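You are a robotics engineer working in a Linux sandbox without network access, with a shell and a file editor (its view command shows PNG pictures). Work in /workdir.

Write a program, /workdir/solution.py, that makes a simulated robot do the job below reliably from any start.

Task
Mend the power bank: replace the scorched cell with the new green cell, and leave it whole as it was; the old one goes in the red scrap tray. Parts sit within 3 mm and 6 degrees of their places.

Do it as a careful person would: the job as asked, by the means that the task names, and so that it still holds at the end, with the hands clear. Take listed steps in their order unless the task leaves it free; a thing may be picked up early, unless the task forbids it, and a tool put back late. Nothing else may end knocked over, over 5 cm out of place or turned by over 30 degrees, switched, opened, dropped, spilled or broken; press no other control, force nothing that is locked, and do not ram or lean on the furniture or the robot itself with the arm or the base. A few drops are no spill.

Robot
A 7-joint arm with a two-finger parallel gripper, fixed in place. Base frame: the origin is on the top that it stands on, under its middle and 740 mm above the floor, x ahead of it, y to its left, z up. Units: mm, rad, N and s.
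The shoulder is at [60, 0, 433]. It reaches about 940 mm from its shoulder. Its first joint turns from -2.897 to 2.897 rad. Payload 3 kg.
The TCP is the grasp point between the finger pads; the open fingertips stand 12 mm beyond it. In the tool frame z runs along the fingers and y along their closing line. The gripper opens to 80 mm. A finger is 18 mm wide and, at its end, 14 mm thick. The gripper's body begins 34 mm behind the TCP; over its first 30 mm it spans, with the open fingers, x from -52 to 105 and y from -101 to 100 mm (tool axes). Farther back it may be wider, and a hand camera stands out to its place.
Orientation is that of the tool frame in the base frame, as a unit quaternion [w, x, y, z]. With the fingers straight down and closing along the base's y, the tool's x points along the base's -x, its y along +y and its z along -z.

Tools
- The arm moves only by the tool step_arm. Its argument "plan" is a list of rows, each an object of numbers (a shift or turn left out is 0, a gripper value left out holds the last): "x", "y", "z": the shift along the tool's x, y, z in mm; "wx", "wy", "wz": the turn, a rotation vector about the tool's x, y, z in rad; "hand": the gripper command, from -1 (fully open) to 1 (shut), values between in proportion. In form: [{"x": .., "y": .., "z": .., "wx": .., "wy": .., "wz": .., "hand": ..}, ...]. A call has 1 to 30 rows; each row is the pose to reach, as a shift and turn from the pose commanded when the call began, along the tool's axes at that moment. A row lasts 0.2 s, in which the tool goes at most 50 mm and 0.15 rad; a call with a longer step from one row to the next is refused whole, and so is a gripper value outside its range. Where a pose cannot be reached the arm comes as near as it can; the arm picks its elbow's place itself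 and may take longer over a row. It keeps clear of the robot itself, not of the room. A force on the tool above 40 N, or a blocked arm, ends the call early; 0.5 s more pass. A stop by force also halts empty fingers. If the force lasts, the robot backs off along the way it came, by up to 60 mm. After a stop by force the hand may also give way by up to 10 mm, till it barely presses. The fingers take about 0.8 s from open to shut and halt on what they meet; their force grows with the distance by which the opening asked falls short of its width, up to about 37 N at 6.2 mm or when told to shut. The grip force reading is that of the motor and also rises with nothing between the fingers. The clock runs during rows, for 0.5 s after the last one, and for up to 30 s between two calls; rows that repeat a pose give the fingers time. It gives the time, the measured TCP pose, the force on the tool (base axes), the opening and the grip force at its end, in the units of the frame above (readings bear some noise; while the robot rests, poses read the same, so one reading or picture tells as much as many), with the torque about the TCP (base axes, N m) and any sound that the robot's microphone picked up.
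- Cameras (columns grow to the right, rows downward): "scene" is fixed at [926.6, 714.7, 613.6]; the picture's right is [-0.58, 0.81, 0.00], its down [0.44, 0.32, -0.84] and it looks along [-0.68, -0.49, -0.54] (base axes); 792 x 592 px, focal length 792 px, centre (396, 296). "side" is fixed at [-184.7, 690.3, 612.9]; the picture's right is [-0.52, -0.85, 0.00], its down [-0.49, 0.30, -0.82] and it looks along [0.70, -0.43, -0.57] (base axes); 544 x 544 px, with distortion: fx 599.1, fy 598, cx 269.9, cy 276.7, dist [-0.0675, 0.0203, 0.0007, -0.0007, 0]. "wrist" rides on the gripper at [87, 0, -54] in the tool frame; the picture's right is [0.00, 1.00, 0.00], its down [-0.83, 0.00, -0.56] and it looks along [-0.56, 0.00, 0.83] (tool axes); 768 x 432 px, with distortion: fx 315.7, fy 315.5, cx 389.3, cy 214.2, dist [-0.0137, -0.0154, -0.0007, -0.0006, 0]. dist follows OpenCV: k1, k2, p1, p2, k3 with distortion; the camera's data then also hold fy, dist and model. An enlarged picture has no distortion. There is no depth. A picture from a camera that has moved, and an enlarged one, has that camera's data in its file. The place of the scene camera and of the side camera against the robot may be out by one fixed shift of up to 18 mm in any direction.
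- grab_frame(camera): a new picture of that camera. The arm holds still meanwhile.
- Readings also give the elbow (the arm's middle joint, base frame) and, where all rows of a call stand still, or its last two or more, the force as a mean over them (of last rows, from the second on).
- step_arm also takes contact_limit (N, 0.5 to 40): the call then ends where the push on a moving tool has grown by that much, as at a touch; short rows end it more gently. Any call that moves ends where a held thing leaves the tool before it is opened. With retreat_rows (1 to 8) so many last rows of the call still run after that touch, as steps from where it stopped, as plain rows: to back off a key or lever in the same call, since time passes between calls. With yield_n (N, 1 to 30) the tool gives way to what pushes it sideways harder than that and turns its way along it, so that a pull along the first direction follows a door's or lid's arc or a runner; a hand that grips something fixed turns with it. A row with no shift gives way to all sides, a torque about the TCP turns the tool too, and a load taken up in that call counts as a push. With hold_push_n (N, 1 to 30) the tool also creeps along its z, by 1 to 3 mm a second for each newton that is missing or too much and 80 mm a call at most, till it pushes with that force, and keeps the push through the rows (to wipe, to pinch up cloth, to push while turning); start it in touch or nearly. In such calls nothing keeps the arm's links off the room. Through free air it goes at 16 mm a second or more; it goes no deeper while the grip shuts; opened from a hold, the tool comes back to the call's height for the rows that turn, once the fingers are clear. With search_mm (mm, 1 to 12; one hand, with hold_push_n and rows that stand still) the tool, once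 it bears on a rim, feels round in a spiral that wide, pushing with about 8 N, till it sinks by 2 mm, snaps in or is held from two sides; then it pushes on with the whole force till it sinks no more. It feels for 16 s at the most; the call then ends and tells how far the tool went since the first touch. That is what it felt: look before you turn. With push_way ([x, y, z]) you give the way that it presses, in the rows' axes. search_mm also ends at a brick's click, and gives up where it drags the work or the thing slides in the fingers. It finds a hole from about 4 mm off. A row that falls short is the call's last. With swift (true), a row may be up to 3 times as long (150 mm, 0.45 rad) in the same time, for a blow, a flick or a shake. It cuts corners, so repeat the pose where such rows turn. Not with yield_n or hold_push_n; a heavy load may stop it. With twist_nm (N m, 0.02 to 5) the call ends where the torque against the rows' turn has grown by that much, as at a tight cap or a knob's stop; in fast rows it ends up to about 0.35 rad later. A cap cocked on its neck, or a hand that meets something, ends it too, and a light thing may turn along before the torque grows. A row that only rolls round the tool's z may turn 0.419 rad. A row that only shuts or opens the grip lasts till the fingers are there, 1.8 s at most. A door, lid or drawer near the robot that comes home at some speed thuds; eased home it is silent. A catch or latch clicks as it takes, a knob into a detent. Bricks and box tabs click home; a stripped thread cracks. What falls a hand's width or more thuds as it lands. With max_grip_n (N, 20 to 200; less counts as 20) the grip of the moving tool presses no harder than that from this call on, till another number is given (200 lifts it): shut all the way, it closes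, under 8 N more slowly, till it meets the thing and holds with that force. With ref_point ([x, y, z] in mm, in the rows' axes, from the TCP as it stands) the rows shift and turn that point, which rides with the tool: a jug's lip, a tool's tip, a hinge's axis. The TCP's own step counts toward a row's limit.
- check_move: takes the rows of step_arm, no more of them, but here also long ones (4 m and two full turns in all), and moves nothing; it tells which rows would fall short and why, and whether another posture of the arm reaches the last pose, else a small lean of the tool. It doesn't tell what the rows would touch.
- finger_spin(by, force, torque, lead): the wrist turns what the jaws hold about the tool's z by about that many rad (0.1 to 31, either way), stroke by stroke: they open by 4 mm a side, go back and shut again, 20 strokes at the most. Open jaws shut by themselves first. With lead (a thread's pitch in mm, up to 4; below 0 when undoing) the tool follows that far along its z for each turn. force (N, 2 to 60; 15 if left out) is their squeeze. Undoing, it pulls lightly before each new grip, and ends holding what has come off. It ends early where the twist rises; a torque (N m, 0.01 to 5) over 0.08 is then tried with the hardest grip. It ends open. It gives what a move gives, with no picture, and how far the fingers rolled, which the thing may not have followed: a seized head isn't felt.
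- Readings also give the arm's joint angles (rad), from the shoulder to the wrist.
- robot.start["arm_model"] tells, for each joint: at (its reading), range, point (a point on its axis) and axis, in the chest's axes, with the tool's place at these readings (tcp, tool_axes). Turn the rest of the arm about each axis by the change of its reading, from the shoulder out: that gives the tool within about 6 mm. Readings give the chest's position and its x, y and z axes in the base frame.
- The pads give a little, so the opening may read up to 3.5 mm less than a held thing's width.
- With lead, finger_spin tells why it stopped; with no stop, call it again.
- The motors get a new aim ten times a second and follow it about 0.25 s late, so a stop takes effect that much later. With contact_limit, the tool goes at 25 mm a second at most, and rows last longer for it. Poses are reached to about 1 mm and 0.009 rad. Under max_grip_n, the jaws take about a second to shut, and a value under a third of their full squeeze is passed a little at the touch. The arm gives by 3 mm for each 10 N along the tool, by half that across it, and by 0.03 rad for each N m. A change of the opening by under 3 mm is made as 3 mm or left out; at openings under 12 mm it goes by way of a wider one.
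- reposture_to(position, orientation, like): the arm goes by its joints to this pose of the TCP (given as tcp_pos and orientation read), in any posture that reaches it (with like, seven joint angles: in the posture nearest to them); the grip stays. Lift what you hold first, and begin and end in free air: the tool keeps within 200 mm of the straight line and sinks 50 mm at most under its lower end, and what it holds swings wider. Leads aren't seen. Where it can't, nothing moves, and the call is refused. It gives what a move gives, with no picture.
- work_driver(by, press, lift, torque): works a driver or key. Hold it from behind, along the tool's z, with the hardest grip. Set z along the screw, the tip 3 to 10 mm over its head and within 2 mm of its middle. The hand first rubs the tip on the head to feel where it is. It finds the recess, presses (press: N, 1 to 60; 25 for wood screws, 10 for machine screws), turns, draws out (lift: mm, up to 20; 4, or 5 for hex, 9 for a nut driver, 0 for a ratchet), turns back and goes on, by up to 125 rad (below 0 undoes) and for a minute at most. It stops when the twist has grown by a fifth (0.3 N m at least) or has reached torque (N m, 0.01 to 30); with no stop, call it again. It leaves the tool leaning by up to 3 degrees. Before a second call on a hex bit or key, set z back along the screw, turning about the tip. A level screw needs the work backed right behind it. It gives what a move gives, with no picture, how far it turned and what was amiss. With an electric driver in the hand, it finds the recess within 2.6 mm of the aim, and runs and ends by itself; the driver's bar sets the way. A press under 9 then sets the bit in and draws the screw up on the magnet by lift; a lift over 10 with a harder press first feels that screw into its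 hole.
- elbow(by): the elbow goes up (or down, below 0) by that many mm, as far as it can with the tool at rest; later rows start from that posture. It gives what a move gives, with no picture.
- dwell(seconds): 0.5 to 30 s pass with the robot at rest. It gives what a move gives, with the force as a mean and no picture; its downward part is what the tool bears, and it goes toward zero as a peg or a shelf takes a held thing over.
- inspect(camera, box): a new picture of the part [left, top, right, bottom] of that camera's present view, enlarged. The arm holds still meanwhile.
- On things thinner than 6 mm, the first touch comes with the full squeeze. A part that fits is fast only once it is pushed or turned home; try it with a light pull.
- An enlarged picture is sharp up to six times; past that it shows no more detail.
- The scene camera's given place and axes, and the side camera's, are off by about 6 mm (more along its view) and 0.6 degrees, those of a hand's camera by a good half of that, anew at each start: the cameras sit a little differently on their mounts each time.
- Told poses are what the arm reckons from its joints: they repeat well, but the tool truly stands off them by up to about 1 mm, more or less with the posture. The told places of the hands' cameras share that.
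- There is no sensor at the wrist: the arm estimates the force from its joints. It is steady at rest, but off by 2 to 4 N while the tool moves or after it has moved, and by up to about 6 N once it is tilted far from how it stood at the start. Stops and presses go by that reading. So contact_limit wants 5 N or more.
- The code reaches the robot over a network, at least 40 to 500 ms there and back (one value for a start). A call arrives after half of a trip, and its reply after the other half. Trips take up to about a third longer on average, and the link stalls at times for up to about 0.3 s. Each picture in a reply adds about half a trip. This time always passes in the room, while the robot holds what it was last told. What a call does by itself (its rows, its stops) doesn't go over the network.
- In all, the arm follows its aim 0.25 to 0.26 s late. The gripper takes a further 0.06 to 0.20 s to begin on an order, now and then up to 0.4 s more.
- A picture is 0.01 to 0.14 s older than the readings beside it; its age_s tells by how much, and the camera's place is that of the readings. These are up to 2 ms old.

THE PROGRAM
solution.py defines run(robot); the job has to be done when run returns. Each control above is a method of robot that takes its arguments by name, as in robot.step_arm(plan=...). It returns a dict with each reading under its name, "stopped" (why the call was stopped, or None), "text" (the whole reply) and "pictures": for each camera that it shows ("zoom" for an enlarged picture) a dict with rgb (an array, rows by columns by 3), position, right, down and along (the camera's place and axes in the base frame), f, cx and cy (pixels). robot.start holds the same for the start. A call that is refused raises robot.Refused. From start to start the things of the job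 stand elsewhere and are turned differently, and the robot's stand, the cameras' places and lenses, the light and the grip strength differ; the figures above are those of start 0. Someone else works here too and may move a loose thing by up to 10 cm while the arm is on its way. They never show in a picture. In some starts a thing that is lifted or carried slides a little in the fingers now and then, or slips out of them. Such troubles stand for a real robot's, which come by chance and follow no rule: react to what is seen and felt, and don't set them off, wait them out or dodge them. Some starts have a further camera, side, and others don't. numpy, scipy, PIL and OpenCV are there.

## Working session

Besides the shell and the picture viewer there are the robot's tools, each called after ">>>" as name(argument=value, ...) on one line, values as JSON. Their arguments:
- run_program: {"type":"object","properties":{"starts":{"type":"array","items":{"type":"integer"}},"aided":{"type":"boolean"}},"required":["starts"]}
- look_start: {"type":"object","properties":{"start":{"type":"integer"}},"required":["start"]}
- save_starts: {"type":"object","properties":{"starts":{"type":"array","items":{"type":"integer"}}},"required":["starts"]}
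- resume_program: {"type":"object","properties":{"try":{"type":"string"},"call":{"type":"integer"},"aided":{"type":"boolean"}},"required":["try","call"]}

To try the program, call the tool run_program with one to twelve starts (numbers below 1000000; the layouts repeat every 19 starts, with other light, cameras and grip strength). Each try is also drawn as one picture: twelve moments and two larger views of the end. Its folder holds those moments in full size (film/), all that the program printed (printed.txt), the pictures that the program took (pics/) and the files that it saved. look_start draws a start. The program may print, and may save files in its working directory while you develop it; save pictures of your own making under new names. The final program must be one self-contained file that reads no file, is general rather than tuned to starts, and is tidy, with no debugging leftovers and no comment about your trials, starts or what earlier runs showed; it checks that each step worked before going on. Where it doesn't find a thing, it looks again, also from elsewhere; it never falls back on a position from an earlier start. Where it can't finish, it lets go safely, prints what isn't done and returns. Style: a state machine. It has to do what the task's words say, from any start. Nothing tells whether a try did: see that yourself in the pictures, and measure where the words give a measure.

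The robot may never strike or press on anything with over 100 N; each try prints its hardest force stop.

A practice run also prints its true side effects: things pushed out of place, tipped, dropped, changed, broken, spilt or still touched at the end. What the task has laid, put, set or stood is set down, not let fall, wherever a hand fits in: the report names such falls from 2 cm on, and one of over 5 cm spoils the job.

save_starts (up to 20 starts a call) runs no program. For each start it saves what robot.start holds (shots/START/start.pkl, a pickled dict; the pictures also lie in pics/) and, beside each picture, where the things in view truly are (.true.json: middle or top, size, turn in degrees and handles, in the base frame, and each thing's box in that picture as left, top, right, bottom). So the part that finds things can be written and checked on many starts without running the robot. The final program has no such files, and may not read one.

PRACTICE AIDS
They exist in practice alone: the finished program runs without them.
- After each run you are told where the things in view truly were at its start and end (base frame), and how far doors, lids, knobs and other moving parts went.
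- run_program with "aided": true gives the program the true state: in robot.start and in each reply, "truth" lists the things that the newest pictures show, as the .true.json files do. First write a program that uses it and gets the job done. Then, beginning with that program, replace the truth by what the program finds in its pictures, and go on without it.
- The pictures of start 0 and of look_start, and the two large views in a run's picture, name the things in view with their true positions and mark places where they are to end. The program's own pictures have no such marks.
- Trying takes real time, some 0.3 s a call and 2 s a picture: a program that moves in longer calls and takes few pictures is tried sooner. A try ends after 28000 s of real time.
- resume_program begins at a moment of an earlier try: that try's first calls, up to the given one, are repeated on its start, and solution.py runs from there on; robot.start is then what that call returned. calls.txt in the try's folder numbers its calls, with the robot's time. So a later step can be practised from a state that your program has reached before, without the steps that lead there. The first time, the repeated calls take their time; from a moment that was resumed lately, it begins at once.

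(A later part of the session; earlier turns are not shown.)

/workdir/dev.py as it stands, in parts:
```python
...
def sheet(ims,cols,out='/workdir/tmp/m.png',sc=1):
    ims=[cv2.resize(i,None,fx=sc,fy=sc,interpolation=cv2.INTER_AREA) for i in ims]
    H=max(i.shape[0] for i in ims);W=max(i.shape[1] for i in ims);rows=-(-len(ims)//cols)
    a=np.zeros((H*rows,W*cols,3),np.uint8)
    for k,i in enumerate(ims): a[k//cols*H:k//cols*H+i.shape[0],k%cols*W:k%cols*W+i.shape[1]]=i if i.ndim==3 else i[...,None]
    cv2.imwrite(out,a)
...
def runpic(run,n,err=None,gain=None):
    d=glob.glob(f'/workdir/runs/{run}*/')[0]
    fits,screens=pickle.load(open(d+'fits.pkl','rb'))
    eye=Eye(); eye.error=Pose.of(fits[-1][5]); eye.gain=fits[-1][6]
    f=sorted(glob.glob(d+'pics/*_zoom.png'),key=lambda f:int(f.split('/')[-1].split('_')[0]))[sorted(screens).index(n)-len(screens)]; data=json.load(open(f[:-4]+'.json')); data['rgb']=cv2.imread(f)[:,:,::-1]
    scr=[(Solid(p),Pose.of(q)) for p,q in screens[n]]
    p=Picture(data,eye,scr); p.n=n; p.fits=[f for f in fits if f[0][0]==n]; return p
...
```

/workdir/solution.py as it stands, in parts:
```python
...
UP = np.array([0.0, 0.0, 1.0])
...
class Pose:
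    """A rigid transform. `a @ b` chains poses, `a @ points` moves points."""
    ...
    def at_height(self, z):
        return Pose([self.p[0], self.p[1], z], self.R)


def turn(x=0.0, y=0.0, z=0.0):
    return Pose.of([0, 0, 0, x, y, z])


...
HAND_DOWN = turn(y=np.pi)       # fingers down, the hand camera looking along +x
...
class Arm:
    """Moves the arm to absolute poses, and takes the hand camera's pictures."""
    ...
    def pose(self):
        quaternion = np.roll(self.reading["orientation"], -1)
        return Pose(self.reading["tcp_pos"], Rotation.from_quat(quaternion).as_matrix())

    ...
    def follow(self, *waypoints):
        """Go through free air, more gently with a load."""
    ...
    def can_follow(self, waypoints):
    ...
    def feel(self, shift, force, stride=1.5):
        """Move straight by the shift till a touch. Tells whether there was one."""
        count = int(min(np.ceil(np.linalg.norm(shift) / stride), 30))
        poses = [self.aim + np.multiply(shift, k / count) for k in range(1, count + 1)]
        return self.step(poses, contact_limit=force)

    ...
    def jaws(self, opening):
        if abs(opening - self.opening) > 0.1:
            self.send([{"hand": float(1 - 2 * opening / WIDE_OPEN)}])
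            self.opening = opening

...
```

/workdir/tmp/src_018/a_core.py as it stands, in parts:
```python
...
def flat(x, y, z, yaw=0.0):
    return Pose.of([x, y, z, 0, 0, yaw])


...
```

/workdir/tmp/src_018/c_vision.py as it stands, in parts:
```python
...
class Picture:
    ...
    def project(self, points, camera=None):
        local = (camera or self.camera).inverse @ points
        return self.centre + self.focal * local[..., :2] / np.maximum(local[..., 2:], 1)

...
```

View /workdir/runs/021_start9/film.png

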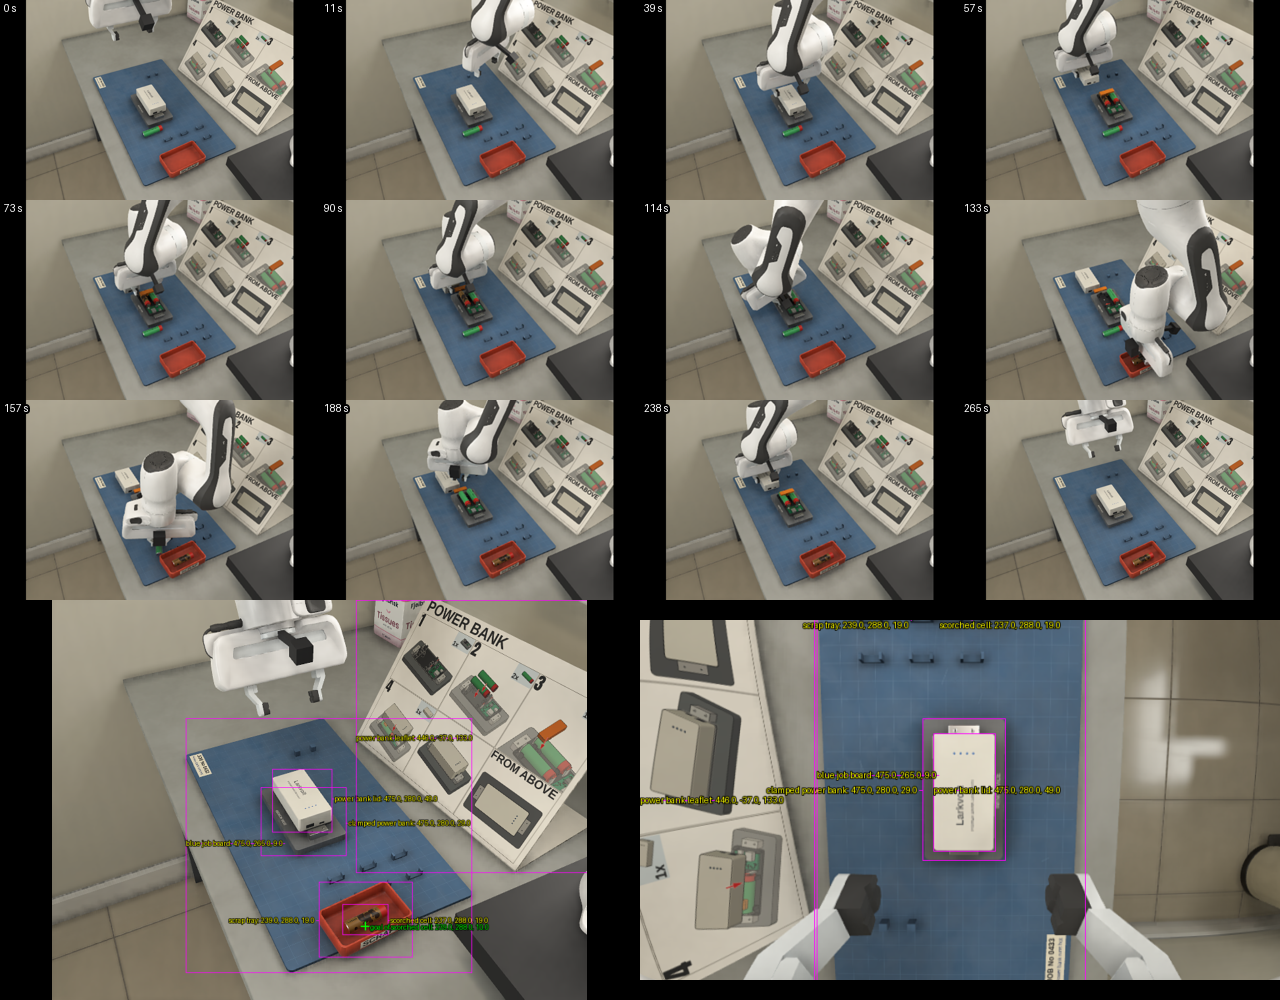

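```bash
cd /workdir && cp solution.py tmp/sol_021.py && cat src/[a-y]_*.py > solution.py && cat >> solution.py <<'EOF'

def run(robot):
    arm = Arm(robot)
    arm.jaws(47)
    for tilt in (50, 60, 70, -30, -38, -46):
        # positive: camera side up; the hand leans toward +y
        yaw = np.pi/2 if tilt < 0 else -np.pi/2
        R = (turn(x=-np.radians(abs(tilt))) @ turn(z=yaw) @ HAND_DOWN).R
        top = Pose([660, 290, 110], R)
        print(tilt, 'cam z', (top @ [87,0,-54])[2]-110, 'can', arm.can_follow([Pose([660,290,200],R), top, top.at_height(15)]))
        try:
            arm.follow(arm.aim.at_height(200), Pose([660,290,200],R), top)
            touched = arm.feel(-UP*50, 5, 5) or arm.feel(-UP*50, 5, 1.7)
            print(tilt, touched, arm.pose.p, np.degrees(np.arccos(-arm.pose.R[2,2])), arm.reading['contact_force'], arm.reading['torque'])
            robot.grab_frame(camera='scene'); robot.grab_frame(camera='side')
            arm.follow(arm.aim.at_height(110))
        except Setback as e: print(e)
EOF
```

```text
(no output)
```

>>> run_program(starts=[0], aided=true)

```text
start 0: the program ran to its end; ended at 73 s after 36 calls; force stops 0; side effects: none; picture: runs/022_start0/film.png
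truly, at the start (base frame, mm): green cell middle [235.0, 282.0, 15.0], turned 173.0 degrees; power bank lid middle [475.0, 280.0, 49.0], turned -180.0 degrees; red scrap tray top [290.0, 365.0, 10.0], turned -180.0 degrees; scrap tray middle [290.0, 365.0, 19.0], turned -180.0 degrees; clamped power bank middle [475.0, 280.0, 29.0], turned -180.0 degrees
truly, at the end (base frame, mm): green cell middle [235.0, 282.0, 15.0], turned 173.0 degrees; power bank lid middle [475.0, 280.0, 49.0], turned 180.0 degrees; red scrap tray top [290.0, 365.0, 10.0], turned 180.0 degrees; clamped power bank middle [475.0, 280.0, 29.0], turned 180.0 degrees; blue job board middle [475.0, 265.0, 9.0], turned 180.0 degrees; scrap tray middle [290.0, 365.0, 19.0], turned 180.0 degrees; power bank leaflet middle [397.0, -27.0, 133.0], turned 171.0 degrees
50 cam z -31.93533562827797 can False
50 True [660.6 289.9  47.5] 49.94083984150137 [0.5, -3.0, 0.5] [0.37, 0.25, -0.04]
60 cam z -48.344210129246164 can False
a pose is out of reach
70 cam z -63.28417026878791 can False
a pose is out of reach
-30 cam z 90.26537180435969 can True
-30 True [660.  290.3  21.2] 30.177742444029786 [0.9, -0.9, 1.7] [0.15, 0.03, -0.03]
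-38 cam z 96.11512904809524 can True
-38 True [660.  289.7  21.2] 38.04864388581148 [-0.6, -3.8, 0.1] [0.19, 0.08, 0.06]
-46 cam z 100.09411463424851 can True
-46 True [660.6 290.6  21. ] 45.769480294743964 [0.2, -1.1, 1.4] [0.09, 0.09, -0.03]
```

```bash
cd /workdir && grep -n "sight_bank\|cells_match\|READ_BAY\|INSERT" -A1 runs/021_start8/log.txt | grep -v step | cut -c1-120 | head -40
```

```text
52:[45]  sight_bank
53-[46]   fit not blue [46] [-0.18, 0.23, 0.0, 0.0, 0.0, 0.0] sup 0.94
--
71:[56] READ_BAY
73:[58]  sight_bank
74-[59]    TRUTH {'cell strap': ([506.0, 280.0, 53.0], -180.0, 0), 'scorched cell': ([491.0, 295.0, 45.0], -180.0, 0)}
--
100:[73]  sight_bank
101-[74]    TRUTH {'cell strap': ([506.0, 280.0, 71.0], 180.0, 0)}
--
128:[89]  sight_bank
129-[90]   fit not blue [90] [-0.18, 0.22, 0.0, 0.0, 0.0, 0.07] sup 0.99
--
174:[117] INSERT_NEW_CELL
175-[117]  find new cell
--
205:[138]  sight_bank
206-[139]   fit not blue [139] [-0.58, 0.72, 0.0, 0.0, 0.0, 0.11] sup 1.00
--
212:[144] INSERT_NEW_CELL
213-[144]  find new cell
--
217:[147]  cells_match
--
221:[150]   cells_match -> True
222-[150] FIT_STRAP
--
250:[168]  sight_bank
251-[169]   fit not blue [169] [0.06, 0.25, 0.0, 0.0, 0.0, -0.02] sup 1.00
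--
292:[197]  sight_bank
293-[198]   fit not blue [198] [-0.59, 0.48, 0.0, 0.0, 0.0, 0.0] sup 0.93
```

```bash
cd /workdir && cat > tmp/t10.py <<'EOF'
exec(open('/workdir/dev.py').read())
import re,itertools
run='021_start8'
t=open(f'/workdir/runs/{run}/log.txt').read()
m=re.search(r'cal \[.*?\] \[(.*?)\] (\S+)',t); bank=flat(*map(float,m[1].split()),np.radians(float(m[2])))
BX=[((-57,-29.5,20),(57,29.5,36)),((-56,-27,36),(-23,27,43)),((-21,5,36),(-17,26,50)),((49,5,36),(53,26,50)),((-12,4,36),(-6,27,52)),((39,4,36),(45.5,27,52)),((27,-4.5,36),(36,4.5,52))]
ims=[]
for n in map(int,sys.argv[1:]):
    p=runpic(run,n); im=cv2.resize(np.clip(p.raw*1.5,0,255).astype(np.uint8)[:,:,::-1],None,fx=1,fy=1).copy(); ims.append(im.copy())
    for lo,hi in BX:
        c=np.array(list(itertools.product(*zip(lo,hi))),float); uv=p.project(bank@c)
        for i in range(8):
            for j in range(i):
                if bin(i^j).count('1')==1: cv2.line(im,tuple(uv[i].round().astype(int)),tuple(uv[j].round().astype(int)),(0,255,255),1)
    ims.append(im)
sheet(ims,2)
EOF
python3 tmp/t10.py 150 139 114 2>&1 | tail -3; grep -n "fit " runs/021_start8/log.txt | sed -n 18,32p | cut -c1-100
```

```text
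    p=runpic(run,n); im=cv2.resize(np.clip(p.raw*1.5,0,255).astype(np.uint8)[:,:,::-1],None,fx=1,fy=1).copy(); ims.append(im.copy())
  File "<string>", line 45, in runpic
ValueError: 114 is not in list
75:[59]   fit not blue [59] [0.15, 0.09, 0.0, 0.0, 0.0, -0.09] sup 1.00
82:[63]   fit orange [63] [30.63, -0.01, 60.5, 0.0, 0.0, -0.02] sup 0.91
92:[70]   fit orange [70] [30.64, -0.04, 60.46, 0.11, 0.29, 0.09] sup 0.88
98:[73]   fit orange [73] [30.68, 0.35, 78.76, 0.09, 0.49, -0.0] sup 0.93
102:[74]   fit not blue [74] [0.04, 0.01, 0.0, 0.0, 0.0, -0.03] sup 1.00
107:[77]   fit orange [77] [-108.08, -12.31, 59.13, -0.16, -0.07, -0.11] sup 0.98
118:[84]   fit orange [84] [-107.69, -11.89, 21.7, 0.0, 0.0, -0.13] sup 1.00
123:[87]   fit red [87] [-184.86, 85.64, 5.3, 0.42, -0.41, -0.07] sup 1.00
129:[90]   fit not blue [90] [-0.18, 0.22, 0.0, 0.0, 0.0, 0.07] sup 0.99
146:[104]   fit brown [104] [15.51, 16.58, 66.37, -0.15, 0.08, -0.19] sup 0.76
152:[107]   fit brown [107] [-184.83, 84.67, 51.92, -0.11, 0.03, -0.08] sup 0.53
153:[107]   fit brown [107] [-184.79, 84.68, 51.9, -0.11, 0.01, -0.08] sup 0.54
154:[107]   fit brown [107] [-185.3, 84.67, 52.22, -0.1, 0.2, -0.05] sup 0.54
155:[107]   fit brown [107] [-184.66, 84.68, 51.81, -0.12, -0.04, -0.08] sup 0.54
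158:[108]   fit red [108] [-185.54, 85.38, 6.0, 0.0, 0.0, -0.02] sup 0.99
```

```bash
cd /workdir && python3 tmp/t10.py 150 139 90 2>&1 | tail -3
```

```text
(no output)
```

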